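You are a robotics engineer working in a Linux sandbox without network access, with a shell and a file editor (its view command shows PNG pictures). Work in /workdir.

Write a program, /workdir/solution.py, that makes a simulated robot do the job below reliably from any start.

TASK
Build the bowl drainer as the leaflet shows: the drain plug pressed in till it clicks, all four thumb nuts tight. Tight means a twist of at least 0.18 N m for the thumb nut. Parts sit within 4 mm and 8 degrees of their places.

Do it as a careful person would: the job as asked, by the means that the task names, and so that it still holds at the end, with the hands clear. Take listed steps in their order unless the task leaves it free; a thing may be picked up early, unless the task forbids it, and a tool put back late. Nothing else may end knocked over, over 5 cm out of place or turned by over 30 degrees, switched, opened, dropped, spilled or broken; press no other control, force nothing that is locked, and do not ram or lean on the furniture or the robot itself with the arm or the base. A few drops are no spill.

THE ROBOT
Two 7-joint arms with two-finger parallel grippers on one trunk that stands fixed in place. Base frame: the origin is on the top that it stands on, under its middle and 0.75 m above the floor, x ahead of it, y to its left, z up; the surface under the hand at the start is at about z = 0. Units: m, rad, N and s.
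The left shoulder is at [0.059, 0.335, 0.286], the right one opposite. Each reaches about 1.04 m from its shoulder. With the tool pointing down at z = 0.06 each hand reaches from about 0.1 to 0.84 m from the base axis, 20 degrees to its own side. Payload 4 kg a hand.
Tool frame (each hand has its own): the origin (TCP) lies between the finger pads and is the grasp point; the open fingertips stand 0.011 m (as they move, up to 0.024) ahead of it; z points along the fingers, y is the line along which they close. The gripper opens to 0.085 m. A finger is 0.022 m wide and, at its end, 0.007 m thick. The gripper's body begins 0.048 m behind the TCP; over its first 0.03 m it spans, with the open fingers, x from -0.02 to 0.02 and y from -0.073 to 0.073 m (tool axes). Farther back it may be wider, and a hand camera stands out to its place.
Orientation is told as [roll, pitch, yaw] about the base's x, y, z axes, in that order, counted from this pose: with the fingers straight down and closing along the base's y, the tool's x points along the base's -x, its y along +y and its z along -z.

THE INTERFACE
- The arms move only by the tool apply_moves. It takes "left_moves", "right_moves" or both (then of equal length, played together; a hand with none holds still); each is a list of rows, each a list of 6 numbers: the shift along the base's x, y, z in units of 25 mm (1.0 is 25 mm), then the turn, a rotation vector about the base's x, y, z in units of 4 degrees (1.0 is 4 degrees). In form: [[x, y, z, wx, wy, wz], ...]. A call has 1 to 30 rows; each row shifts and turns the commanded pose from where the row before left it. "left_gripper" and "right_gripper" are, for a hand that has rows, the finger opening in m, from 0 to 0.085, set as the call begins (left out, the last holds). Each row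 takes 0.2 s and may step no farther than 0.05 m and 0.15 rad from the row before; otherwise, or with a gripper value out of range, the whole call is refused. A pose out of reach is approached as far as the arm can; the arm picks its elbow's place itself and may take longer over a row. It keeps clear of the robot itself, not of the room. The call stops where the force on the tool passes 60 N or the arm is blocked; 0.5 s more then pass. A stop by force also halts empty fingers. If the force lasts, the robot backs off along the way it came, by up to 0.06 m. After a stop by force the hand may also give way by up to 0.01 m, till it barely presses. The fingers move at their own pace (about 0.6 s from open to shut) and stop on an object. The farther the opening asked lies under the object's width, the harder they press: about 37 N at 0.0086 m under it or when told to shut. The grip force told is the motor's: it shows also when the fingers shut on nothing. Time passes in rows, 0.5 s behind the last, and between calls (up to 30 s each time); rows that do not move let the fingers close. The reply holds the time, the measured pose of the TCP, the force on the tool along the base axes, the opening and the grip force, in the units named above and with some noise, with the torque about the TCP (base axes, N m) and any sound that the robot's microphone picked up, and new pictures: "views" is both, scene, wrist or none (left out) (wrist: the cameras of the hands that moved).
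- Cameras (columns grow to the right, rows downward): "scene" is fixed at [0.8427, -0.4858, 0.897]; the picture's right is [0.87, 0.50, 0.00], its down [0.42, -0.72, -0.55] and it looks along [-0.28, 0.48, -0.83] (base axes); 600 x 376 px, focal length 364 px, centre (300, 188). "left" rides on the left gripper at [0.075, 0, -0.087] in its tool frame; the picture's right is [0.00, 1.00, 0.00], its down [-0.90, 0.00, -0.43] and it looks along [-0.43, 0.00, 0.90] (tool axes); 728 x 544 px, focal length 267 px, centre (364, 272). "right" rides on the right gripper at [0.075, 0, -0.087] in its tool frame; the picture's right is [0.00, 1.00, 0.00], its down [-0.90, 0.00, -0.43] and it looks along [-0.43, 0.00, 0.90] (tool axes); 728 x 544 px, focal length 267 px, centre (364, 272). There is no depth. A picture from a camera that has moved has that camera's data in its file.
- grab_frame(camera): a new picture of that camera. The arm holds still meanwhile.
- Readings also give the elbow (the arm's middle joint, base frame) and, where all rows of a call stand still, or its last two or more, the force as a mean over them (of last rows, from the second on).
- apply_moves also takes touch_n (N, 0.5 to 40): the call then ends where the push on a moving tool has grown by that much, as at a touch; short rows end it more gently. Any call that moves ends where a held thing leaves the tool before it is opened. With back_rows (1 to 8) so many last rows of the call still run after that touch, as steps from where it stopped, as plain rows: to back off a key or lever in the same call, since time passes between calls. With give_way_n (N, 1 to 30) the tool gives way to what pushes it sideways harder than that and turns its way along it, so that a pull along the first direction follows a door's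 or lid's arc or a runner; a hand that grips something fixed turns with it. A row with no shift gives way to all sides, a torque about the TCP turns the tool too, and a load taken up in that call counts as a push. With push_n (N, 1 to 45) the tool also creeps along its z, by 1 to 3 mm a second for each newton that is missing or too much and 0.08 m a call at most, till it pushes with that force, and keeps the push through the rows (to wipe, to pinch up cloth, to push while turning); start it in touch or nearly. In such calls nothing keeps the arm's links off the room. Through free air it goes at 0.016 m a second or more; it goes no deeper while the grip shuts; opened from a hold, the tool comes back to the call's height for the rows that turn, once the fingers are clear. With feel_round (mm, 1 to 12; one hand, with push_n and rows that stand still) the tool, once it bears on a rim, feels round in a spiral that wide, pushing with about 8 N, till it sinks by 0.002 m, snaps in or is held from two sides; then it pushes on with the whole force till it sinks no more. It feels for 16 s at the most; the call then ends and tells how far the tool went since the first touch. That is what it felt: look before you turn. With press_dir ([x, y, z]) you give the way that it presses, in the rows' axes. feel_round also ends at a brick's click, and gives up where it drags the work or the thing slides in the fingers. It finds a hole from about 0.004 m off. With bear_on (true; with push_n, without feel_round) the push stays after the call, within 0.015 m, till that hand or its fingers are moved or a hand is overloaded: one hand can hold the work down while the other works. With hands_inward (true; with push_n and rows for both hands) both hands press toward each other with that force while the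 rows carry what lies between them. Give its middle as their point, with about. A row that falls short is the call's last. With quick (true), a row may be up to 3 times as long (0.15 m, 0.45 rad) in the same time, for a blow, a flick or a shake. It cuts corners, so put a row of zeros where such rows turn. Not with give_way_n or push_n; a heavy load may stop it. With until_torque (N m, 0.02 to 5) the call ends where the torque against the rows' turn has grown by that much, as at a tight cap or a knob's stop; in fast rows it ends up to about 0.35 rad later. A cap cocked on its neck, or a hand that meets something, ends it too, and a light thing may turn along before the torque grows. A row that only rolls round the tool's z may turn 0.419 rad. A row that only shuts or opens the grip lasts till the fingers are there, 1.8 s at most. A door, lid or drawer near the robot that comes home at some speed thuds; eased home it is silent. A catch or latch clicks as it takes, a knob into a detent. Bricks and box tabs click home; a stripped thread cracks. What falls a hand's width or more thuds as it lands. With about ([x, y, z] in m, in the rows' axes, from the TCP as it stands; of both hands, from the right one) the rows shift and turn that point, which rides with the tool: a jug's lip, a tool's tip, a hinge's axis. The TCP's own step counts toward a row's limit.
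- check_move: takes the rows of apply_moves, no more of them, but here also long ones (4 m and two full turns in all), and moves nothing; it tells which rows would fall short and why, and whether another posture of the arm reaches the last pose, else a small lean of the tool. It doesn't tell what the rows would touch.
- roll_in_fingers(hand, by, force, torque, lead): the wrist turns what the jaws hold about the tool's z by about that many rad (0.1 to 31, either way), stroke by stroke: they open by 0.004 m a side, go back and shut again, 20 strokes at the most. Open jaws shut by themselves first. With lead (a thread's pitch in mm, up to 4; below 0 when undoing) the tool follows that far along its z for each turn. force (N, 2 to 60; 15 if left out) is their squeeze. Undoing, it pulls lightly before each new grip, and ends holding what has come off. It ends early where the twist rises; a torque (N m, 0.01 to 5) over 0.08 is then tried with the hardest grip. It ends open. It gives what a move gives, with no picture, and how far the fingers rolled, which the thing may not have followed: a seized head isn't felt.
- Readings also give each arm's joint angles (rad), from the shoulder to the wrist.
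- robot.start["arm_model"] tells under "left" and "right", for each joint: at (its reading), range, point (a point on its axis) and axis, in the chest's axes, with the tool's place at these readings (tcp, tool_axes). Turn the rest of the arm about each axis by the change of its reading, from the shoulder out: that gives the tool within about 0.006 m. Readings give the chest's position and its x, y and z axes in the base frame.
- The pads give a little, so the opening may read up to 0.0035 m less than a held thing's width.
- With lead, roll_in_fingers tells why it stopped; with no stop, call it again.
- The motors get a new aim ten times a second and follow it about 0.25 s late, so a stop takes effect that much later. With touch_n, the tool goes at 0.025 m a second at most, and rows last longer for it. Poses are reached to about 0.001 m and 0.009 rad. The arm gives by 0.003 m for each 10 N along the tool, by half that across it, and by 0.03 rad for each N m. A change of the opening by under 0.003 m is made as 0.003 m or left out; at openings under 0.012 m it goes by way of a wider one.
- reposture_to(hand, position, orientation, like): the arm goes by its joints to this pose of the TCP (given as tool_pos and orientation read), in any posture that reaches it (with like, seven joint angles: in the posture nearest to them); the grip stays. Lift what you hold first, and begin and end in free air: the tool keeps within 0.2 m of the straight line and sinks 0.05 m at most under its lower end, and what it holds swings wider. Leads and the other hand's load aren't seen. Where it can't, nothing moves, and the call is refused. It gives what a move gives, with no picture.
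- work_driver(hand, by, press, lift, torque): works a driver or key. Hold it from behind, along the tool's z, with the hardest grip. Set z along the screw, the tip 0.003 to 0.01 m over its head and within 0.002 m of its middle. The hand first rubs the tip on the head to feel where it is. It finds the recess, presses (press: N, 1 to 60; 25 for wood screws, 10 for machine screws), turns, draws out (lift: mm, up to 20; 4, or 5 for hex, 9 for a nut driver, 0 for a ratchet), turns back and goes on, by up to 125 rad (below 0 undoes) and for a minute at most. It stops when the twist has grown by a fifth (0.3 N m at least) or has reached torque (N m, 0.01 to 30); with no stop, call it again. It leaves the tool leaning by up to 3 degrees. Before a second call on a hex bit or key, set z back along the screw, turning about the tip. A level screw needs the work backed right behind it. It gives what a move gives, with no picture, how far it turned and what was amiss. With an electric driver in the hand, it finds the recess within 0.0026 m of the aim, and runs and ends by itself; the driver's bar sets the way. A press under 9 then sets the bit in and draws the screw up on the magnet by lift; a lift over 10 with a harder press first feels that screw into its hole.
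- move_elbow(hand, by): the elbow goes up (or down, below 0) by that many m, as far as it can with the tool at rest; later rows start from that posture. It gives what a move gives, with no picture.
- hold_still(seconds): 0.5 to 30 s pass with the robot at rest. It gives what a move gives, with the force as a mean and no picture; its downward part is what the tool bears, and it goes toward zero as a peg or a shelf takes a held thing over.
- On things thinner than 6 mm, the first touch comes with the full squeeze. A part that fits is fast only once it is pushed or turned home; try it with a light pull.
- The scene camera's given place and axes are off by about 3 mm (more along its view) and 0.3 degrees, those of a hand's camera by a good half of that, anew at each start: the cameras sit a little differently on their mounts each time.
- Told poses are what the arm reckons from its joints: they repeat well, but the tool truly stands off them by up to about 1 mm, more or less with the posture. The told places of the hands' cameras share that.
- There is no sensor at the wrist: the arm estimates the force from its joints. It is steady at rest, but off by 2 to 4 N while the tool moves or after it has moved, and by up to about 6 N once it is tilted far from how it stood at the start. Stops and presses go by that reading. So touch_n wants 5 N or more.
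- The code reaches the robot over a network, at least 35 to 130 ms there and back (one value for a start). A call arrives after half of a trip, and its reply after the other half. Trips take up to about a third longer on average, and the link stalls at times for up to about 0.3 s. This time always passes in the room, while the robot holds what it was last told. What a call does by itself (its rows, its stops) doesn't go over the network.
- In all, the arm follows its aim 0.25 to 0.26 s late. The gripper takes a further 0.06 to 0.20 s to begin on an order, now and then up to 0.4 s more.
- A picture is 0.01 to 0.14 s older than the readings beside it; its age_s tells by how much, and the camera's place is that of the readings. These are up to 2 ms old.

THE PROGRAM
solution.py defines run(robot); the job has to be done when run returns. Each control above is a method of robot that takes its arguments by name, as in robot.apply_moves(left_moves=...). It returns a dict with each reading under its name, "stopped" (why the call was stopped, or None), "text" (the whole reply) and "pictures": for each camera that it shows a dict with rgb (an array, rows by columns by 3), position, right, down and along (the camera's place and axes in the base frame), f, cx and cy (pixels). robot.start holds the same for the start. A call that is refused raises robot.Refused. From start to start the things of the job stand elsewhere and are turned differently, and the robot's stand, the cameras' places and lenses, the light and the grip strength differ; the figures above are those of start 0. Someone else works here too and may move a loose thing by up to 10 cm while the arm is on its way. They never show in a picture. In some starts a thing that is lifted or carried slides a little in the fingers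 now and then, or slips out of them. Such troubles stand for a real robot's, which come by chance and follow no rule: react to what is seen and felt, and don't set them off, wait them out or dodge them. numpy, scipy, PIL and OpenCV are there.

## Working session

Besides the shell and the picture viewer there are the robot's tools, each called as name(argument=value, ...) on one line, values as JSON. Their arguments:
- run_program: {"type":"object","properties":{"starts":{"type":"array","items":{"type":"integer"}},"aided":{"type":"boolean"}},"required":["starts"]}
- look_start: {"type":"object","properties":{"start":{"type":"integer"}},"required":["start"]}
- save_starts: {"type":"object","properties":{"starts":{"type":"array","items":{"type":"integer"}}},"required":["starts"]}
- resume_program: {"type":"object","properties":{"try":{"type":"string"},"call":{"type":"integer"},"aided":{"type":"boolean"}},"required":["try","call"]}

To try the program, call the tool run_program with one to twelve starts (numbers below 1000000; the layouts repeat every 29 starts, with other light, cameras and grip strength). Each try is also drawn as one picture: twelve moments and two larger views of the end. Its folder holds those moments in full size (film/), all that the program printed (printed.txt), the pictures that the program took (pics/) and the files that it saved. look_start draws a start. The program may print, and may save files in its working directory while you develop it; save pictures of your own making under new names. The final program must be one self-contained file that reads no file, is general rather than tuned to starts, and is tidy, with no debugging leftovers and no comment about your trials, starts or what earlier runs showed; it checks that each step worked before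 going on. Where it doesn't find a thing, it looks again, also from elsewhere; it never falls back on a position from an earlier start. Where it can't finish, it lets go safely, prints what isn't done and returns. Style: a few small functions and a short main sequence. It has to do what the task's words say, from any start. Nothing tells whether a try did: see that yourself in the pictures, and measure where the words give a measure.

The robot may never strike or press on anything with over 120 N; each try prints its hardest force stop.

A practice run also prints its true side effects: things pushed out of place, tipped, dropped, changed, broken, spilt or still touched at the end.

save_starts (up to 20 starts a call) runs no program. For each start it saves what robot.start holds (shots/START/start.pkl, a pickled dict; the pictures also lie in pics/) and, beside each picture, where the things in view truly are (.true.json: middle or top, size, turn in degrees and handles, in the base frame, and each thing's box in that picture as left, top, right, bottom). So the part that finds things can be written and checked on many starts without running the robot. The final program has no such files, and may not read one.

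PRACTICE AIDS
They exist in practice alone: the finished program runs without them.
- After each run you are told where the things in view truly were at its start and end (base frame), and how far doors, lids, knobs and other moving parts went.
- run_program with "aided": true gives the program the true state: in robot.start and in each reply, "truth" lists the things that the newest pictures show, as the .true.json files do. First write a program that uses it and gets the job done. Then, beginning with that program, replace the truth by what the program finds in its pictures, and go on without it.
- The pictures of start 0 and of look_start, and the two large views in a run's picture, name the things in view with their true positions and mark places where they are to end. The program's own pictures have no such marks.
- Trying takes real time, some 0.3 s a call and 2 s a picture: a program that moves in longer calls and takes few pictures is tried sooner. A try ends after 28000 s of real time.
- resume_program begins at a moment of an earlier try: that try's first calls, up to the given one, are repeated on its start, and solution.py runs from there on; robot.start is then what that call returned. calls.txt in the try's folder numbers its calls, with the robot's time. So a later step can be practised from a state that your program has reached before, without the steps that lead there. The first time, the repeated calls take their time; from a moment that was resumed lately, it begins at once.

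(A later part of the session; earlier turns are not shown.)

```bash
cd /workdir && cat src/g_*.py src/h_*.py
```

```text
# ---------------------------------------------------------------- the arms

WRIST, MARKS = wrist(), finger_marks()
DOWN = np.diag([-1.0, 1.0, -1.0])
OPEN = 0.085
HIGH = 0.36  # m: a hand at this height is over everything on the table


class Trouble(Exception):
    """A step did not go as planned and has to be begun again."""


class Stuck(Exception):
    """The job cannot be finished."""


def plumb(position, tool):
    """The pose at a position with the fingers straight down, turned like the tool."""
    return pose(position, rot(UP * heading(tool[:3, :3] @ DOWN)) @ DOWN)


def backed_off(tool):
    """The pose from which the fingers slide onto a part that they take aslant, one under the other."""
    return shifted(tool, -tool[:3, 2] * 0.05 * abs(tool[2, 1]))


def between(first, second, step, rolls=0):
    """Tool poses from the first (left out) to the second, with so many whole rolls on the way."""
    swing = unit(np.cross(first[:3, 2], second[:3, 2])) * angle(first[:3, 2], second[:3, 2])
    roll = heading((rot(swing) @ first[:3, :3]).T @ second[:3, :3]) + 2 * np.pi * rolls
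    turn = np.hypot(np.linalg.norm(swing), roll)
    count = int(np.ceil(max(apart(first, second) / step, turn / min(0.14, 8 * step), 0.1)))
    return [pose(first[:3, 3] + share * (second - first)[:3, 3], rot(swing * share) @ first[:3, :3] @ rot(UP * roll * share))
            for share in np.arange(1, count + 1) / count]


class Arm:
    """One arm with its gripper and camera.

    load is the part that it carries, source where that came from and grip the opening on it. In the tool's
    frame, gripped is the part's pose as it was taken, held as it was last seen, and level the bench's lie then.
    ledge holds points along the leaflet's top, over which the upper arm has to pass.
    """

    def __init__(self, robot, side):
        self.robot, self.side, self.shunned, self.clicks, self.ledge = robot, side, [], 0, None
        self.load = self.source = self.grip = self.gripped = self.held = self.level = None
        model, start = robot.start["arm_model"][side], robot.start
        points, axes, tool_axes = (np.array(model[key]) for key in ("point", "axis", "tool_axes"))
        self.shoulder = points[1] + start["chest position"]
        self.upper, self.fore = (np.linalg.norm(points[k + 2] - points[k]) for k in (1, 3))
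        self.hand = np.linalg.norm(points[5] - model["tcp"])
        hinge = tool_axes @ np.cross(points[5] - points[3], tool_axes[2])
        self.spin = -np.sign(axes[6] @ tool_axes[2])
        self.roll_zero = model["at"][6] - self.spin * np.arctan2(hinge[1], hinge[0])
        self.parking = pose(self.shoulder * [1, 1, 0] + [0.35, 0.28 * np.sign(self.shoulder[1]), HIGH], DOWN)
        self.mount = self.calibrate(start["pictures"][side])
        self.note(start)

    @staticmethod
    def calibrate(picture):
        """The camera's true place on the hand, from where the open fingers stand in its picture."""
        marks, quality = fit(MARKS, np.eye(4), [View(picture, CAMERA)], spread(2.5, 0.15), about=CAMERA[:3, 3])
        return inverse(marks) @ CAMERA if quality > 0.6 else CAMERA

    def note(self, reply):
        """Takes this arm's readings, and its picture if there is one, from a reply; gives the reason for a stop."""
        self.gap, self.joints, self.elbow = (reply[f"{self.side}_{name}"] for name in ("finger_gap", "joint angles", "elbow"))
        turn = Rotation.from_euler("xyz", reply[self.side + "_orientation"]).as_matrix() @ DOWN
        picture, stopped = reply.get("pictures", {}).get(self.side), reply.get("stopped") or ""
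        self.tool = pose(reply[self.side + "_tool_pos"], told_place(picture)[:3, :3] @ CAMERA[:3, :3].T if picture else turn)
        self.view = picture and View(picture, self.tool @ self.mount, self.tool, self.gap)
        self.clicks += any(sound in reply.get("text", "") for sound in ("click", "snap"))
        if self.load and ("left the tool" in stopped or self.gap < max(self.grip - 6 * MM, self.grip / 3)):
            thing, self.load = self.load, None
            thing.lose(self.tool[:3, 3])
            raise Trouble(f"the {thing.kind.name} slipped out of the fingers")
        return stopped

    def load_up(self, thing, hold):
        """Takes note of a part that the fingers have just closed on; they have centred it and set it square."""
        miss = inverse(self.tool) @ thing.place @ hold.tool
        self.gripped = self.held = pose(miss[:3, 3] * [1, 0, 1], rot(Y * rotvec(miss))) @ inverse(hold.tool)
        self.load, self.source, self.grip, thing.place, thing.views = thing, thing.place, self.gap, None, []
        self.level = inverse(self.tool) @ plumb(UP, self.tool)

    def bodies(self, tool):
        """The shapes that ride along with the tool."""
        if self.load:
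            return [(gripper(round(self.gap / MM)), tool), (WRIST, tool), (self.load.shape, tool @ self.held)]
        return [(gripper(85), shifted(tool, tool[:3, 2] * 0.013)), (WRIST, tool)]

    def links(self, tool):
        """With the elbow up: the upper arm and the forearm, as vectors."""
        reach = tool[:3, 3] - self.hand * tool[:3, 2] - self.shoulder
        distance = np.sqrt(reach @ reach)
        way = reach / distance
        along = min(1.0, max(-1.0, (self.upper ** 2 - self.fore ** 2 + distance ** 2) / (2 * distance * self.upper)))
        upper = self.upper * (way * along + (UP - way * way[2]) * np.sqrt((1 - along ** 2) / (1.0001 - way[2] ** 2)))
        return upper, reach - upper

    def posture(self, tool):
        """With the elbow up: the wrist's distance from the shoulder, its bend, and the last joint's angle."""
        upper, fore = self.links(tool)
        x, y, z = fore @ tool[:3, :3]
        roll = self.roll_zero + self.spin * np.arctan2(-x, y)
        return np.linalg.norm(upper + fore), np.arctan2(np.hypot(x, y), z), (roll + np.pi) % (2 * np.pi) - np.pi

    def leeway(self, tool):
        """How far the upper arm's axis stays from the leaflet."""
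        if self.ledge is None:
            return np.inf
        way, points = self.links(tool)[0] / self.upper, self.ledge - self.shoulder
        return np.linalg.norm(points - np.clip(points @ way, 0.05, self.upper)[:, None] * way, axis=1).min()

    def strain(self, tool):
        """How awkward a pose is for this arm; infinite where it is out of reach."""
        distance, bend, roll = self.posture(tool)
        fits = 0.26 < distance < 0.715 and 0.2 < bend < 1.92 and abs(roll) < 2.9 and tool[2, 2] < -0.4
        leeway = self.leeway(tool) if fits else 0
        if leeway < 0.073:
            return np.inf
        return (max(0, distance - 0.66) / 0.03 + max(0, 0.33 - distance) / 0.04 + max(0, 0.095 - leeway) / 0.006
                + max(0, bend - 1.7) / 0.1 + max(0, 0.55 - bend) / 0.1 + max(0, abs(roll) - 2.6) / 0.2 + abs(roll) / 20
                + sum(4 for other in self.shunned if apart(tool, other) < 0.02 and twist(tool, other) < 0.15))

    def within_reach(self, tool):
        reach = tool[:3, 3] - self.hand * tool[:3, 2] - self.shoulder
        over = np.linalg.norm(reach[:2]) - np.sqrt(max(0.718 ** 2 - reach[2] ** 2, 0.01))
        return shifted(tool, -max(over, 0) * unit(reach * [1, 1, 0]))

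    def sweep(self, goal, posts):
        """The poses from here to a goal by way of some points, rolling the way round that the last joint allows."""
        corners = np.array([self.tool[:3, 3], *posts, goal[:3, 3]])
        lengths = np.r_[0, np.cumsum(np.linalg.norm(np.diff(corners, axis=0), axis=1) + 1e-6)]

        def poses(rolls):
            turns = [self.tool] + between(self.tool, pose(corners[0] + X * lengths[-1], goal[:3, :3]), 0.04, rolls)
            return [pose([np.interp(length, lengths, line) for line in corners.T], turn[:3, :3])
                    for length, turn in zip(np.linspace(0, lengths[-1], len(turns)), turns)]
        rolls = np.unwrap([self.joints[6]] + [self.posture(tool)[2] for tool in poses(0)])
        return poses(self.spin * np.round(rolls[-1] / (2 * np.pi)))

    def follow(self, path, gap=None, look=False, rest=0, **feeling):
        """Moves through the poses and then stands for some rows; tells whether what it was to feel for ended that."""
        rows = [np.r_[(b - a)[:3, 3] / 0.025, np.degrees(rotvec(b[:3, :3] @ a[:3, :3].T)) / 4].tolist()
                for a, b in zip([self.tool] + path, path)] + [[0.0] * 6] * (rest + look)
        options = {} if gap is None else {self.side + "_gripper": float(np.clip(gap, 0, OPEN))}
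        for first in range(0, len(rows), 30):
            if look and first + 30 >= len(rows):
                options["views"] = "wrist"
            stopped = self.note(self.robot.apply_moves(**{self.side + "_moves": rows[first:first + 30]}, **options, **feeling))
            if stopped and (not feeling or "blocked" in stopped):
                self.shunned += [self.tool] + path[-1:]
                raise Trouble(f"the {self.side} arm was stopped: {stopped}")
            if stopped:
                return True
        return False

    def go(self, *goals, step=0.015, **options):
        """Moves in straight lines through the goals."""
        return self.follow([tool for a, b in zip((self.tool,) + goals, goals) for tool in between(a, b, step)], **options)

    def press(self, force, rows, **options):
        """Pushes straight down with a force."""
        return self.follow([], rest=rows, push_n=force, press_dir=[0, 0, -1], **options)

    def repose(self, goal):
        """Goes to a pose by the joints, with the elbow up, if there is a way."""
        x, y, _ = sum(self.links(goal))
        like = [float(np.arctan2(y, x)), 0.5, 0.0, 1.3, 0.0, 1.3, float(self.posture(goal)[2])]
        turn = Rotation.from_matrix(goal[:3, :3] @ DOWN).as_euler("xyz").tolist()
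        with contextlib.suppress(self.robot.Refused):
            self.note(self.robot.reposture_to(hand=self.side, position=goal[:3, 3].tolist(), orientation=turn, like=like))

    def lift_elbow(self):
        """Brings the elbow back up where it has sagged to one side."""
        sag = self.shoulder + self.links(self.tool)[0] - self.elbow
        if np.linalg.norm(sag) > 0.06:
            with contextlib.suppress(self.robot.Refused):
                self.note(self.robot.move_elbow(hand=self.side, by=float(max(sag[2], 0) + 0.01)))

    def at(self, goal, distance=5 * MM, turn=0.05):
        return apart(self.tool, goal) < distance and twist(self.tool, goal) < turn


# ---------------------------------------------------------------- the bench and what lies on it

MAT_SHAPE = mat()
LEAFLET = Shape().solid([(x, y, z) for x in (-222, 222) for y, z in ((-12, 0), (142, 272), (168, 272), (240, 0))], DARK).done(10)
LEAFLET_TOP = [(x, 0.152, 0.264) for x in np.linspace(-0.21, 0.21, 15)]
DRAWINGS = [(-155, 48, 55, 50), (-25, 55, 80, 65), (125, 50, 130, 68), (-152, 128, 80, 40), (-50, 125, 65, 40), (50, 130, 60, 50),
            (150, 128, 60, 45), (-155, 218, 80, 40), (-50, 218, 85, 45), (50, 220, 80, 45), (152, 220, 60, 45), (-98, 290, 210, 20)]


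class Thing:
    """A part of the kit: where it is (None if that is not known), the pictures of it there, and its seat on the tray."""

    def __init__(self, kind):
        self.kind, self.shape, self.views = kind, kind.shape, []
        self.place = self.seat = self.lost_at = None

    @property
    def middle(self):
        return carry(self.place, self.shape.middle)

    def lose(self, near):
        self.place, self.seat, self.lost_at, self.views = None, None, near * [1, 1, 0], []


def distance(shape, place, other, where):
    """About how far two placed shapes are apart, if they are near each other."""
    least = 0.05
    for solid, body, frame in ((shape, other, inverse(place) @ where), (other, shape, inverse(where) @ place)):
        points = carry(frame, body.probes)
        points = points[((points > solid.low - 0.02) & (points < solid.high + 0.02)).all(1)]
        if len(points):
            least = min(least, solid.clearance(points).min())
    return least


def best_views(shape, place, views):
    """Those three of the pictures that show a placed shape best."""
    middle, shares = carry(place, shape.middle), {view: view.shows(shape, place) for view in views}
    return sorted((view for view in views if shares[view] > 0.35),
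                  key=lambda view: np.linalg.norm(view.frame[:3, 3] - middle) / view.focal / shares[view])[:3]


class Bench:
    """The mat, the leaflet behind it and the parts of the kit, as far as they have been seen."""

    def __init__(self):
        self.things = [Thing(kind) for kind, count in KIT.items() for _ in range(count)]
        self.tray, self.mat, self.leaflet = self.things[0], None, None

    def bodies(self, *but):
        return [(thing.shape, thing.place) for thing in self.things if thing.place is not None and thing not in but]

    def obstacles(self, *but):
        return self.bodies(*but) + ([] if self.leaflet is None else [(LEAFLET, self.leaflet)])

    def missing(self, kind):
        return [thing for thing in self.things if thing.kind is kind and thing.place is None]

    def loose(self, kind):
        return [thing for thing in self.things if thing.kind is kind and thing.place is not None and thing.seat is None]

    def empty_seats(self, kind, seats):
        taken = [thing.seat for thing in self.things if thing.kind is kind and thing.seat is not None]
        return [seat for seat in seats if all(apart(seat, other) > MM for other in taken)]

    def move_tray(self, place):
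        self.tray.place = place
        for thing in self.things:
            if thing.seat is not None:
                thing.place = place @ thing.seat

    def floor(self, points):
        """The height of the mat or the table under these points."""
        return MAT * (np.abs(carry(inverse(self.mat), points)[..., :2]) < MAT_SHAPE.high[:2]).all(-1)

    def on_table(self, points):
        """Whether a part could lie at these points: on the table, before or beside the leaflet."""
        x, y, _ = np.moveaxis(carry(inverse(self.leaflet), points), -1, 0)
        return (carry(inverse(self.mat), points)[..., 1] > -0.215) & ((y < 0) | (np.abs(x) > 0.22))

    def grounded(self, shape, place, others=()):
        """The pose, raised or lowered till the shape touches what is under it."""
        points = carry(place, shape.probes)
        under = self.floor(points)
        for other, where in others:
            under = np.maximum(under, other.top_under(points, where))
        return shifted(place, UP * (under - points[:, 2]).max())

    def settled(self, shape, place, others=()):
        """The pose into which the shape would tip from this one."""
        def height(trial):
            return carry(trial, shape.middle)[2]
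        place, step = self.grounded(shape, place, others), np.radians(6)
        for _ in range(12):
            best = min((self.grounded(shape, turned(place, rot(UP * k * np.pi / 2) @ self.mat[:3, 0] * step,
                                                    carry(place, shape.middle)), others) for k in range(4)), key=height)
            place, step = (best, step) if height(best) < height(place) - 0.02 * MM else (place, step / 3)
            if step < 0.01:
                break
        return place

    def clearance(self, bodies, but=()):
        """The least distance of these placed shapes from the leaflet and the parts."""
        least = 0.05
        for (shape, place), (other, where) in itertools.product(bodies, self.obstacles(*but)):
            if np.linalg.norm(carry(place, shape.middle) - carry(where, other.middle)) < shape.radius + other.radius + 0.01:
                least = min(least, distance(shape, place, other, where))
        return least

    def headroom(self, bodies):
        """The least height of these placed shapes over the mat or the table."""
        points = np.vstack([carry(place, shape.corners) for shape, place in bodies])
        edge = np.max([self.floor(points + side * self.mat[:3, k] * 2 * MM) for k in (0, 1) for side in (-1, 1)], 0)
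        return (points[:, 2] - edge).min()

    def roofed(self, bodies, but):
        """Whether something stands over these placed shapes, so that they cannot come straight down."""
        points = np.vstack([carry(place, shape.probes) for shape, place in bodies])
        return any((shape.top_under(points, place, 4 * MM) > points[:, 2] + 0.01).any()
                   for shape, place in self.bodies(*but) if place[2, 3] > 0.05)

    def crowding(self, hold, place, but):
        """How little room the hand has at a hold on a part in this place; infinite where it has none."""
        tool = place @ hold.tool
        ahead = tool[:3, 2] * (finger_tip(hold.width) - finger_tip(hold.opening))
        hand = [(gripper(round(hold.opening / MM)), shifted(tool, ahead)), (WRIST, tool)]
        below = self.headroom(hand) / MM
        beside = self.clearance(hand, but) / MM if below > 0.3 and not self.roofed(hand, but) else -np.inf
        return max(0, 2 - below) + max(0, 4 - beside) ** 2 / 5 if beside > -3 else np.inf

    def clear_height(self, arm, tool):
        """The height at which the hand and its load are over everything at a pose."""
        margin = 18 * MM
        points = np.vstack([carry(place, shape.probes[::2]) for shape, place in arm.bodies(at_height(tool, 0))])
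        height = MAT + margin - points[:, 2].min()
        for shape, place in self.obstacles():
            corners = carry(place, shape.corners)
            low, high = corners.min(0) - 1.5 * margin, corners.max(0) + 1.5 * margin
            near = points[((points[:, :2] > low[:2]) & (points[:, :2] < high[:2])).all(1) & (points[:, 2] + height < high[2])]
            if len(near):
                height = max(height, (np.minimum(shape.top_under(near, place, margin), high[2]) - near[:, 2]).max())
        return height

    def detour(self, start, goal, shoulder):
        """The points by which to go to a goal with little of the way over the tray, behind it or at arm's length."""
        first, last = carry(inverse(self.tray.place), [start, goal])
        near, far = 0.23 * np.sign([first[0], last[0]])
        posts = [(x, y, first[2]) for x, y in ((near, -0.15), (last[0], -0.15), (far, -0.15), (far, last[1]))]

        def cost(route):
            way = np.vstack([np.linspace(a, b, 30) for a, b in zip((first, *route), (*route, last))])
            remote = np.linalg.norm((np.abs(carry(self.tray.place, way)) - np.abs(shoulder))[:, :2], axis=1) > 0.69
            risk = 1 + 5 * ((np.abs(way[:, 0]) < 0.19) & (way[:, 1] > -0.115)) + 2 * remote
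            return np.linalg.norm(np.diff(way[:, :2], axis=0), axis=1) @ risk[1:] + 0.01 * len(route)
        route = min((route for count in range(4) for route in itertools.combinations(posts, count)), key=cost)
        return [carry(self.tray.place, post) for post in route]

    def free_spots(self, shape):
        """Places on the mat that have room round them, the roomiest near its middle first."""
        grid = carry(self.mat, [(x, y, 0) for x in np.arange(-0.36, 0.37, 0.02) for y in np.arange(-0.12, 0.13, 0.02)])
        room = np.min([other.clearance(carry(inverse(where), grid + UP * 0.012)) for other, where in self.obstacles()], 0)
        worth = np.minimum(room - shape.radius, 0.05) - 0.08 * np.linalg.norm(grid - self.mat[:3, 3], axis=1)
        spots = []
        for k in np.argsort(-worth):
            if room[k] > min(shape.radius, 0.03) and all(np.linalg.norm(grid[k] - spot) > 0.05 for spot in spots):
                spots.append(grid[k])
        return spots

    def find_mat(self, views):
        """Finds the mat; its y axis points to the leaflet, on the robot's side."""
        guesses = Evidence(views, [], flat(0.55), (0.9, 1.2), 4 * MM).candidates(MAT_SHAPE, np.eye(4), np.pi, 3)
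        place, quality = max((fit(MAT_SHAPE, guess, views, spread((8, 8, 0), (0, 0, 1))) for _, guess in guesses), key=quality_of)
        if quality > 0.4:
            self.mat = place @ flat(yaw=np.pi * (place[:3, 1] @ place[:3, 3] > 0))

    def find_leaflet(self, views):
        """Finds the leaflet, which leans behind the mat, by the lay-out of its drawings."""
        x, y = np.meshgrid(np.arange(-450, 451, 5), np.arange(5, 306, 5))
        pattern = sum((np.abs(x - a) <= w / 2) & (np.abs(y - b) <= h / 2) for a, b, w, h in DRAWINGS)[:, 48:-48].astype(np.float32)
        sheet, fits = np.dstack([x, y, 0 * x]) @ rot(X * np.pi / 3).T * MM, []
        for back, yaw in itertools.product(np.arange(0.165, 0.25, 0.007), np.radians(np.arange(-12, 13, 3))):
            frame, ink = self.mat @ flat(0, back, 0, yaw), 0
            for view in views:
                pixels = view.project(carry(frame, sheet))[0]
                grey, free = np.log(view.sample(pixels)[..., 0] + 10), view.pick(view.free, pixels).astype(np.float32)
                ink += free * np.clip(cv2.blur(grey * free, (15, 15)) / (cv2.blur(free, (15, 15)) + 0.01) - grey, -0.2, 0.2)
            score = cv2.matchTemplate(ink, pattern - cv2.blur(pattern, (15, 15)), cv2.TM_CCOEFF_NORMED)[0]
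            fits.append((frame @ flat((score.argmax() - 48) * 5 * MM), score.max()))
        self.leaflet = max(fits, key=quality_of)[0]

    def measure(self, thing, guess, views):
        """The best fit of a loose part near a guess: lying level in some way, or tipped over an edge."""
        kind, shape, others, views = thing.kind, thing.shape, self.bodies(thing), best_views(thing.shape, guess, views)
        if not views:
            return guess, 0.0
        props = [body for body in others if distance(shape, guess, *body) < 6 * MM]
        turn = min(np.degrees(4 * MM / shape.radius), 12)

        def level_fit(start):
            start = self.grounded(shape, start, [body for body in props if body[0] is TRAY.shape])
            place, quality = fit(shape, start, views, spread((4, 4, 0.4), (0.3, 0.3, turn)), others)
            return place, quality - kind.oddness(place)

        def or_tipped(level, *starts):
            fits, tried = [level], [level[0]]
            if kind is not TRAY and (props or self.at_edge(shape, level[0])):
                for start in [*starts] + [self.settled(shape, shifted(level[0], side * 6 * MM * self.mat[:3, k]), props)
                                          for k in (0, 1) for side in (-1, 1)]:
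                    if all(twist(start, other) > 0.07 or abs(start[2, 3] - other[2, 3]) > 3 * MM for other in tried):
                        tried.append(start)
                        place, quality = fit(shape, start, views, spread((4, 4, 1.5), turn), others)
                        floating = min(apart(place, self.grounded(shape, place, under)) for under in (props, []))
                        fits.append((place, quality - kind.oddness(place) - 0.01 - 10 * max(0, floating - 2 * MM)))
                        if twist(place, kind.levelled(place)) < 0.15:
                            fits.append(level_fit(kind.levelled(place)))
            return max(fits, key=quality_of)

        def backing(fitted):
            earlier = [fit(shape, fitted[0], [view], spread(2, 3), others)[1] - kind.oddness(fitted[0]) for view in thing.views]
            return fitted[1] + sum(earlier) + 0.01 * (1 + len(earlier)) * (fitted is first)

        first = or_tipped(level_fit(kind.levelled(guess)), guess)
        rivals = [first] + [level_fit(start) for start in kind.lookalikes(first[0]) if first[1] > 0.2]
        close = [rival for rival in rivals if rival[1] > max(map(quality_of, rivals)) - 0.12]
        best = max(close, key=backing) if len(close) > 1 else close[0]
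        return first if best is first else or_tipped(best)

    def measure_tray(self, guess, views, doubt, load=()):
        """The best fit of the tray near a guess, with the fitted parts riding on it."""
        riders = [(thing.shape, guess @ thing.seat) for thing in self.things if thing.seat is not None]
        return fit(TRAY.shape, guess, views, spread((doubt, doubt, 0.6), (0.15, 0.15, 0.3 * doubt)), [*riders, *load])

    def at_edge(self, shape, place):
        """Whether the mat's edge runs under the shape or close by it."""
        points = carry(place, shape.corners)
        return np.ptp([self.floor(points + side * 3 * MM * self.mat[:3, k]) for k in (0, 1) for side in (-1, 1)]) > 0

    def find(self, kind, views, frame, size, least):
        """Looks in a patch of the bench for the parts of this kind whose place is not known."""
        missing, shape = self.missing(kind), kind.shape
        if not missing:
            return
        evidence, guesses, fits = Evidence([view.suited_to(shape) for view in views], self.bodies(), frame, size), [], []
        for rest in kind.rests:
            turn = 2 * np.pi / (kind.repeats if abs(rest[2, 2]) > 0.999 else 1)
            for score, guess in evidence.candidates(shape, rest, turn, len(missing) + 8, self.on_table):
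                guesses.append((score - 0.12 * (self.clearance([(shape, guess)], [self.tray]) < -2 * MM), guess))
        guesses.sort(key=lambda guess: -guess[0])
        for score, guess in guesses:
            known = any(quality > 0.7 and np.linalg.norm(carry(guess, shape.middle) - carry(place, shape.middle)) < 0.012 for place, quality in fits)
            if not known and score > 0.55 * guesses[0][0] and len(fits) < 2 * len(missing) + 2 * len(kind.rests):
                fits.append(self.measure(missing[0], guess, views))
        log("find", kind.name, [(round(float(q), 2), (carry(p, kind.shape.middle) / MM).round().astype(int).tolist(), round(np.degrees(angle(p[:3, 2], UP)))) for (p, q) in fits if q > 0.3])
        for place, quality in sorted(fits, key=quality_of, reverse=True):
            if missing and quality > least and self.clearance([(shape, place)]) > -2.5 * MM:
                thing = missing.pop()
                thing.place, thing.views = place, best_views(shape, place, views)

    def find_near(self, kind, views, spot, least):
        self.find(kind, views, flat(*spot), np.full(2, 0.24 + 2 * kind.shape.radius), least)
```

```bash
cd /workdir && cat src/i_*.py src/j_*.py
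```

```text
# ---------------------------------------------------------------- planning

Move = collections.namedtuple("Move", "arm hold thing start goal seat")


def cheapest(options, appraise):
    """The best outcome of options that are listed with a least cost; appraising them is slow."""
    best = np.inf, None
    for option in sorted(options, key=lambda option: option[0]):
        if option[0] < best[0]:
            best = min(best, appraise(*option), key=lambda outcome: outcome[0])
    return best


def plan(bench, arms, starts, goals, ways):
    """The cost of the easiest move from one of the starts (part, pose) to one of the goals (seat, pose), and that move."""
    things = [thing for thing, _ in starts]
    kind = things[0].kind

    def stances(arm, hold, places):
        options = [(max(arm.strain(tool), arm.strain(shifted(tool, UP * (kind.entry + 0.03)))), label, place @ twin)
                   for label, place in places for twin in kind.twins for tool in [place @ twin @ hold.tool] if tool[2, 2] < -0.4]
        return [option for option in options if option[0] < np.inf]

    def appraise(_, arm, hold, takes, puts):
        release = hold._replace(opening=min(hold.opening, hold.width + 10 * MM))
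        take_cost, take = cheapest(takes, lambda cost, thing, place: (cost + bench.crowding(hold, place, [thing]), (thing, place)))
        if take is None:
            return np.inf, None
        put_cost, put = cheapest(puts, lambda cost, seat, place: (cost + bench.crowding(release, place, take[:1]), (place, seat)))
        return hold.cost + 0.3 * arm.at(arm.parking) + take_cost + put_cost, put and Move(arm, hold, *take, *put)

    options = []
    for arm, hold in itertools.product(arms, ways):
        takes = stances(arm, hold, starts)
        puts = takes and stances(arm, hold, goals)
        if puts:
            options.append((hold.cost + sum(min(stance[0] for stance in side) for side in (takes, puts)), arm, hold, takes, puts))
    return cheapest(options, appraise)


def best_way(bench, arms, starts, goals, rests, spots):
    """The cost of bringing a part to a seat, if need be laid down on the way as in these rests, and the first move."""
    kind = starts[0][0].kind
    best = plan(bench, arms, starts, goals, kind.holds)
    for depth, rest in enumerate(rests):
        for spot, yaw in itertools.product(spots, np.arange(8 // kind.repeats if rest[2, 2] > 0.999 else 8) * np.pi / 4):
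            place = flat(*spot[:2], 0, heading(bench.mat) + yaw) @ rest
            if best[0] > 7 + 7 * depth and bench.clearance([(kind.shape, place)]) > 8 * MM:
                cost, move = plan(bench, arms, starts, [(None, place)], kind.all_holds)
                if cost + 3 < best[0]:
                    onward, _ = best_way(bench, arms, [(move.thing, place)], goals, rests[:depth], spots[:3])
                    best = min(best, (cost + 3 + onward, move), key=lambda outcome: outcome[0])
    return best


def next_move(bench, arms, kind, free_seats):
    """A move that fits a loose part of this kind or, failing that, lays one where and how it is better taken."""
    starts = [(thing, thing.place) for thing in bench.loose(kind)]
    goals = [(seat, bench.tray.place @ seat) for seat in free_seats]
    cost, move = best_way(bench, arms, starts, goals, [kind.rests[0], kind.halfway], bench.free_spots(kind.shape)[:8])
    if move is None:
        for thing, _ in starts:
            thing.lose(thing.middle)
        raise Trouble(f"no way to take the {kind.name} to its place")
    log("plan", kind.name, round(cost, 2), move.arm.side, "relay" * (move.seat is None))
    return move


# ---------------------------------------------------------------- the work

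LEAD = 1.0 * MM / (2 * np.pi)  # how far a nut sinks for each rad
TIGHT = 0.26  # N m


class Worker:
    """Both arms at the bench."""

    def __init__(self, robot):
        self.robot, self.bench = robot, Bench()
        self.arms = [Arm(robot, side) for side in ("left", "right")]

    def travel(self, arm, goal, **options):
        """Parks the other arm and goes up and over everything, to the goal or as near above it as is clear."""
        self.park(but=arm)
        self.pass_over(arm, goal, **options)

    def park(self, but=None):
        for arm in self.arms:
            if arm is not but and not arm.at(arm.parking, 0.05, 4):
                self.pass_over(arm, arm.parking)
        return True

    def pass_over(self, arm, goal, look=False, gap=None):
        goal = arm.within_reach(at_height(goal, max(goal[2, 3], self.bench.clear_height(arm, goal))))
        if arm.joints[1] < -0.15 and not arm.load:
            self.go_round(arm, arm.tool)
        arm.lift_elbow()
        way = self.way_over(arm, goal)
        arm.follow(between(arm.tool, way[0], 0.02) + [tool for a, b in zip(way, way[1:]) for tool in between(a, b, 0.047)], gap)
        if not arm.at(way[-1], 0.015, 0.1):
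            log("short", arm, way[-1])
            arm.shunned.append(goal)
            self.go_round(arm, goal)
        arm.lift_elbow()
        arm.go(at_height(goal, arm.tool[2, 3]), goal, step=0.025, look=look)
        if not arm.at(goal, 8 * MM):
            log("short", arm, goal)
            raise Trouble(f"the {arm.side} arm does not get there")

    def way_over(self, arm, goal):
        """The poses from over here to over a goal. A load goes round the tray and stays low, in case it should fall."""
        sweep = arm.sweep(goal, self.bench.detour(arm.tool[:3, 3], goal[:3, 3], arm.shoulder) if arm.load else [])
        rows, heights, slope = np.arange(len(sweep)), np.array([tool[2, 3] for tool in sweep]), 0.0
        if arm.load:
            heights[1:-1], slope = min(heights[[0, -1]]) + 0.026, 0.07
        for _ in range(5):
            way = [arm.within_reach(at_height(tool, height)) for tool, height in zip(sweep, heights)]
            needed = [max(self.bench.clear_height(arm, tool), (tool[2, 3] + 0.04) * (arm.leeway(tool) < 0.08)) for tool in way]
            needed = (needed - slope * np.maximum(np.abs(rows - rows[:, None]) - 1, 0)).max(1)
            if (needed < heights + MM).all():
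                break
            heights = np.maximum(heights, needed)
        return way

    @staticmethod
    def go_round(arm, goal):
        """Goes high up and on to above a goal by the joints, where they are wound up or the straight way fell short."""
        arm.go(arm.within_reach(at_height(arm.tool, HIGH)), step=0.03)
        arm.repose(arm.within_reach(at_height(goal, HIGH)))

    def withdraw(self, arm, **options):
        """Goes straight up till the hand is clear."""
        free = backed_off(arm.tool)
        height = max(free[2, 3] + 0.012, self.bench.clear_height(arm, free) + 5 * MM)
        arm.go(free, shifted(free, UP * 0.012), arm.within_reach(at_height(free, height)), **options)

    def look_at(self, point, height):
        """The pictures (one or none) of a point of the bench, from about so high above it."""
        def appraise(cost, arm, tool):
            return cost + 40 * max(0, self.bench.clear_height(arm, tool) - tool[2, 3]), (arm, tool)
        options, arms = [], [arm for arm in self.arms if arm.load] or self.arms
        for arm, yaw, lean in itertools.product(arms, np.arange(12) * np.pi / 6, (0, 0.3)):
            turn = rot(UP * yaw) @ DOWN @ rot(Y * lean)
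            tool = pose(point - turn @ carry(CAMERA, np.array([0, -0.3, 1]) * height), turn)
            options.append((arm.strain(tool) + 3 * lean + apart(tool, arm.tool) + 0.3 * twist(tool, arm.tool), arm, tool))
        choice = cheapest(options, appraise)[1]
        if choice is None:
            return []
        self.travel(*choice, look=True, gap=None if choice[0].load else OPEN)
        return [choice[0].view]

    def survey(self):
        """Looks the bench over and finds the parts, the plainly seen ones first."""
        bench, scene = self.bench, self.robot.start["pictures"]["scene"]
        far, near = [View(scene, told_place(scene))] + [arm.view for arm in self.arms if arm.view], []
        bench.find_mat(far)
        for side in (0.2, -0.2):
            if bench.mat is None:
                far += self.look_at(np.array([0.55, side, 0]), 0.45)
                bench.find_mat(far)
        if bench.mat is None:
            raise Trouble("the mat is not to be seen")
        self.place_leaflet(far)
        for column, x in enumerate((-0.33, -0.11, 0.11, 0.33)):
            for y in (0.07, -0.09)[::(-1) ** column]:
                near += self.look_at(carry(bench.mat, (x, y, 0)), 0.27)
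        bench.mat = fit(MAT_SHAPE, bench.mat, near or far, spread((3, 3, 0), (0, 0, 0.4)))[0]
        self.place_leaflet(far + near)
        for least, kind in itertools.product((0.63, 0.5), KIT):
            bench.find(kind, far + near, bench.mat, (1.1, 0.56), least)
        return True

    def place_leaflet(self, views):
        self.bench.find_leaflet(views)
        for arm in self.arms:
            arm.ledge = carry(self.bench.leaflet, LEAFLET_TOP)

    def search(self, kind):
        """Looks from place to place till all parts of this kind are found."""
        bench, views = self.bench, []
        spots = list(carry(bench.mat, [(x, y, 0) for x in np.arange(0.42, -0.43, -0.14) for y in (0.11, -0.02, -0.15)]))
        for thing in bench.missing(kind):
            if thing.lost_at is not None:
                spots = [thing.lost_at] + sorted(spots, key=lambda spot: np.linalg.norm(spot - thing.lost_at))
        for (height, least), spot in itertools.product(((0.18, 0.55), (0.13, 0.5)), spots):
            if not bench.missing(kind):
                return
            views = views[-2:] + self.look_at(spot, height + kind.shape.radius)
            bench.find_near(kind, views, spot, least)
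        if not bench.loose(kind):
            raise Stuck(f"a {kind.name} is not to be found")

    def relocate(self, thing, view):
        """Measures a loose part anew in a picture; looks round it if it does not clearly lie as it did."""
        before = thing.place
        place, quality = self.bench.measure(thing, before, [view])
        log("relocate", thing, place, quality)
        if quality < 0.58:
            thing.lose(thing.middle)
            self.bench.find_near(thing.kind, [view], thing.lost_at, max(0.45, quality + 0.03))
            if thing.place is not None:
                place = thing.place
            elif quality < 0.45:
                raise Trouble(f"the {thing.kind.name} is not where it was")
        thing.place = min((place @ twin for twin in thing.kind.twins), key=lambda twin: twist(twin, before))
        thing.views = [view] + thing.views[:2]

    def watch_tray(self, arm):
        """Measures the tray anew in the hand's picture or, if it is not seen there, from higher up."""
        bench, load = self.bench, arm.bodies(arm.tool)[2:]
        place, quality = bench.measure_tray(bench.tray.place, [arm.view], 2, load)
        log("tray", bench.tray, place, quality)
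        if quality < 0.5:
            views = self.look_at(bench.tray.middle, 0.34) or [arm.view]
            guesses = Evidence(views, [], flat(*bench.tray.middle[:2]), (0.6, 0.6), 3 * MM).candidates(TRAY.shape, TRAY.rests[0], 2 * np.pi, 3)
            place, quality = max((bench.measure_tray(guess, views, 5) for guess in [bench.tray.place] + [guess for _, guess in guesses]),
                                 key=quality_of)
            log("tray", bench.tray, place, quality)
        if quality < 0.4:
            raise Trouble("the tray is not to be seen")
        bench.move_tray(place)

    @staticmethod
    def watch_load(arm):
        """Measures in the hand's picture how the part lies in the fingers; tells whether it is seen there."""
        pinch = carry(arm.tool, (0, 0, finger_tip(arm.gap) - 4 * MM))
        (still, as_gripped), (slid, as_slid) = (
            fit(arm.load.shape, arm.tool @ arm.gripped, [arm.view], errors, about=pinch)
            for errors in (spread((0.9, 0.4, 0.35), (0.5, 0.4, 0.5), arm.tool @ arm.level), spread((3, 0.5, 4), (0.7, 5, 0.7), arm.tool)))
        log("load", arm, ((still, as_gripped), (slid, as_slid)))
        if as_slid > max(as_gripped + 0.12, 0.35):
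            arm.gripped = arm.held = inverse(arm.tool) @ slid
        elif as_gripped > 0.3:
            arm.held = inverse(arm.tool) @ still
        return as_gripped > 0.3 or as_slid > 0.35

    def take(self, move):
        """Looks at the part from close by and grips it."""
        arm, hold, thing = move.arm, move.hold, move.thing
        thing.place = move.start
        self.travel(arm, backed_off(move.start @ hold.tool), gap=OPEN, look=True)
        self.relocate(thing, arm.view)
        tool = thing.place @ hold.tool
        worse = self.bench.crowding(hold, thing.place, [thing]) - self.bench.crowding(hold, move.start, [thing])
        if apart(thing.place, move.start) > 0.012 or twist(thing.place, move.start) > 0.42 or worse > 1.5 or arm.posture(tool)[0] > 0.725:
            raise Trouble(f"the {thing.kind.name} lies otherwise than it seemed")
        arm.go(at_height(backed_off(tool), arm.tool[2, 3]), gap=hold.opening)
        arm.go(backed_off(tool), tool, step=5 * MM, touch_n=9)
        if arm.at(tool, 2.5 * MM):
            arm.follow([], gap=hold.width - 9 * MM, rest=1)
            if max(hold.width - 4.5 * MM, hold.width / 2) < arm.gap < hold.width + 2.5 * MM:
                return arm.load_up(thing, hold)
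            arm.follow([], gap=hold.opening, rest=1)
        arm.shunned.append(tool)
        self.withdraw(arm)
        raise Trouble(f"the fingers missed the {thing.kind.name}")

    @staticmethod
    def let_go(arm, **options):
        arm.load.place, arm.load = arm.tool @ arm.held, None
        arm.follow([], gap=arm.grip + 11 * MM, rest=1, **options)

    def set_down(self, arm, place):
        """Lays the load on the bench."""
        self.travel(arm, place @ inverse(arm.held), look=True)
        self.watch_load(arm)
        tool = self.bench.grounded(arm.load.shape, place) @ inverse(arm.held)
        arm.go(at_height(tool, arm.tool[2, 3]), shifted(tool, -UP * 2 * MM), step=3 * MM, touch_n=6)
        self.let_go(arm)
        self.withdraw(arm)

    def aim(self, arm, seat):
        """Brings the load just over its seat, by pictures, and gives the tool's pose for the seated part."""
        bench, kind = self.bench, arm.load.kind
        self.travel(arm, bench.tray.place @ seat @ inverse(arm.held), look=True)
        for _ in range(5):
            seen = self.watch_load(arm)
            self.watch_tray(arm)
            home = bench.tray.place @ seat @ inverse(arm.held)
            if not seen or bench.clearance(arm.bodies(home)[:2]) < -3 * MM:
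                raise Trouble(f"the {kind.name} is held badly")
            hover = shifted(home, UP * (kind.entry + 7 * MM))
            aside = apart(at_height(hover, arm.tool[2, 3]), arm.tool)
            if aside < 3.5 * MM and arm.at(hover, 0.02):
                return home
            if not arm.at(arm.within_reach(at_height(hover, arm.tool[2, 3])), 0.012, 0.2):
                self.travel(arm, home, look=True)
            elif arm.go(at_height(hover, max(arm.tool[2, 3] - 2 * aside, hover[2, 3])), hover, step=5 * MM, touch_n=9, look=True):
                self.withdraw(arm, look=True)
        raise Trouble(f"the {kind.name} does not get over its place")

    @staticmethod
    def insert(arm, home):
        """Lowers the load into its seat and presses it home (a nut: onto its thread); tells whether it went all the way."""
        kind = arm.load.kind
        force, slack = {PLUG: (35, 3.5 * MM), NUT: (6, 7 * MM)}.get(kind, (15, 3.5 * MM))
        arm.go(shifted(home, UP * (kind.entry + 5 * MM)), step=8 * MM)
        arm.go(shifted(home, UP * (kind.entry + 4 * MM)), shifted(home, -UP * 2 * MM), step=3 * MM, touch_n=7)
        log("lowered", arm, home)
        if arm.tool[2, 3] - home[2, 3] > slack:
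            arm.press(max(force, 9), 3, feel_round=4)
            log("felt", arm, home)
        arm.press(force, 5)
        log("pressed", arm, home)
        return arm.tool[2, 3] - home[2, 3] < slack

    def click_in(self, arm, thing):
        """Presses on the plug's top with the shut fingertips till it clicks."""
        clicks, top = arm.clicks, carry(thing.place, UP * thing.shape.high[2]) + UP * finger_tip(0)
        tool = min((pose(top, rot(UP * yaw) @ DOWN) for yaw in np.arange(12) * np.pi / 6),
                   key=lambda tool: arm.strain(tool) + twist(tool, arm.tool))
        self.travel(arm, tool, gap=0)
        arm.go(shifted(tool, -UP * 2 * MM), step=4 * MM, touch_n=7)
        log("lowered", arm, tool)
        arm.press(42, 10)
        log("pressed", arm, tool)
        self.withdraw(arm)
        if arm.clicks == clicks:
            print("The drain plug is pressed down as far as it goes, but no click was heard.")

    def screw_on(self, arm):
        """Starts a nut in the grip that brought it, then runs it down in the fingers till it is tight on the rail."""
        start, axis, room = arm.tool, (arm.tool @ arm.held)[:3, 3], 2.6 + arm.spin * arm.joints[6]
        turns = np.linspace(0, np.clip(room, 0.1, 2.6), 21)[1:]
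        arm.follow([shifted(turned(start, -UP * turn, axis), -UP * turn * LEAD) for turn in turns])
        over = (arm.tool @ arm.held)[:3, 3] + UP * (6 * MM + finger_tip(arm.gap))
        log("stroke", arm, plumb(over, arm.tool))
        self.let_go(arm)
        arm.go(plumb(over, arm.tool))
        for _ in range(5):
            stopped = arm.note(self.robot.roll_in_fingers(hand=arm.side, by=16, force=20, torque=TIGHT, lead=1.0))
            log("stroke", arm, plumb(over, arm.tool))
            if "torque" in stopped and arm.tool[2, 3] < over[2] - 2.5 * MM:
                return
        self.withdraw(arm)
        raise Stuck("a thumb nut does not get tight")

    def inspect(self, thing, views):
        """Checks in pictures, if need be from elsewhere too, that a fitted part sits where it belongs."""
        for again in (False, True):
            views = again and self.look_at(thing.middle, 0.12 + thing.shape.radius) or views
            place, quality = fit(thing.shape, thing.place, views, spread((1.5, 1.5, 2), 1.5), self.bench.bodies(thing))
            log("inspect", thing, place, quality)
            off = np.linalg.norm(carry(place, thing.shape.middle) - thing.middle) > 6 * MM or angle(place[:3, 2], UP) > 0.12
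            if quality > 0.3 and not (off and quality > 0.5):
                return
        thing.lose(thing.middle)
        thing.place = place if quality > 0.5 else None
        raise Trouble(f"the {thing.kind.name} does not sit right")

    def put_in(self, move):
        """Brings the load into its seat; gives its pose on the tray."""
        seat = inverse(self.bench.tray.place) @ move.goal
        for _ in range(3):
            if self.insert(move.arm, self.aim(move.arm, seat)):
                return seat
            self.withdraw(move.arm)
        move.arm.shunned.append(move.goal @ move.hold.tool)
        raise Trouble(f"the {move.thing.kind.name} does not go in")

    def mount(self, move):
        """Puts the load in, makes it fast, lets go and checks it."""
        arm, thing, clicks = move.arm, move.thing, move.arm.clicks
        seat = self.put_in(move)
        if thing.kind is NUT:
            self.screw_on(arm)
        else:
            self.let_go(arm, look=True)
        thing.seat, close_up = seat, arm.view
        self.withdraw(arm, look=True)
        views = [view for view in (close_up, arm.view) if view]
        self.watch_tray(arm)
        self.inspect(thing, views)
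        if thing.kind is PLUG and arm.clicks == clicks:
            self.click_in(arm, thing)

    def fit_next(self, kind, seats):
        """Makes one move with a part of this kind; tells whether all its seats are filled."""
        for wanted in (TRAY, kind):
            self.search(wanted)
        move = next_move(self.bench, self.arms, kind, self.bench.empty_seats(kind, seats))
        self.take(move)
        if move.seat is None:
            self.set_down(move.arm, move.goal)
            move.thing.place = self.bench.grounded(kind.shape, kind.levelled(move.thing.place))
        else:
            self.mount(move)
        return not self.bench.empty_seats(kind, seats)

    def persist(self, tries, step, *arguments):
        """Repeats a step, each time with empty hands, till it tells that it is through."""
        for _ in range(tries):
            try:
                for arm in self.arms:
                    if arm.load:
                        self.set_down(arm, arm.source)
                if step(*arguments):
                    return
            except (Trouble, self.robot.Refused) as trouble:
                print(f"Once more, as {trouble}.")
        raise Stuck("the same step went wrong too often")


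def run(robot):
    worker = Worker(robot)
    try:
        worker.persist(3, worker.survey)
        for kind, places in LEAFLET_STEPS:
            worker.persist(8 + 3 * len(places), worker.fit_next, kind, places)
            print(f"Fitted: {len(places)} x {kind.name}.")
    except Stuck as reason:
        left = [kind.name for kind, places in LEAFLET_STEPS if worker.bench.empty_seats(kind, places)]
        print(f"Stopped, as {reason}. Not fitted: {', '.join(left)}.")
    with contextlib.suppress(Stuck):
        worker.persist(3, worker.park)
```

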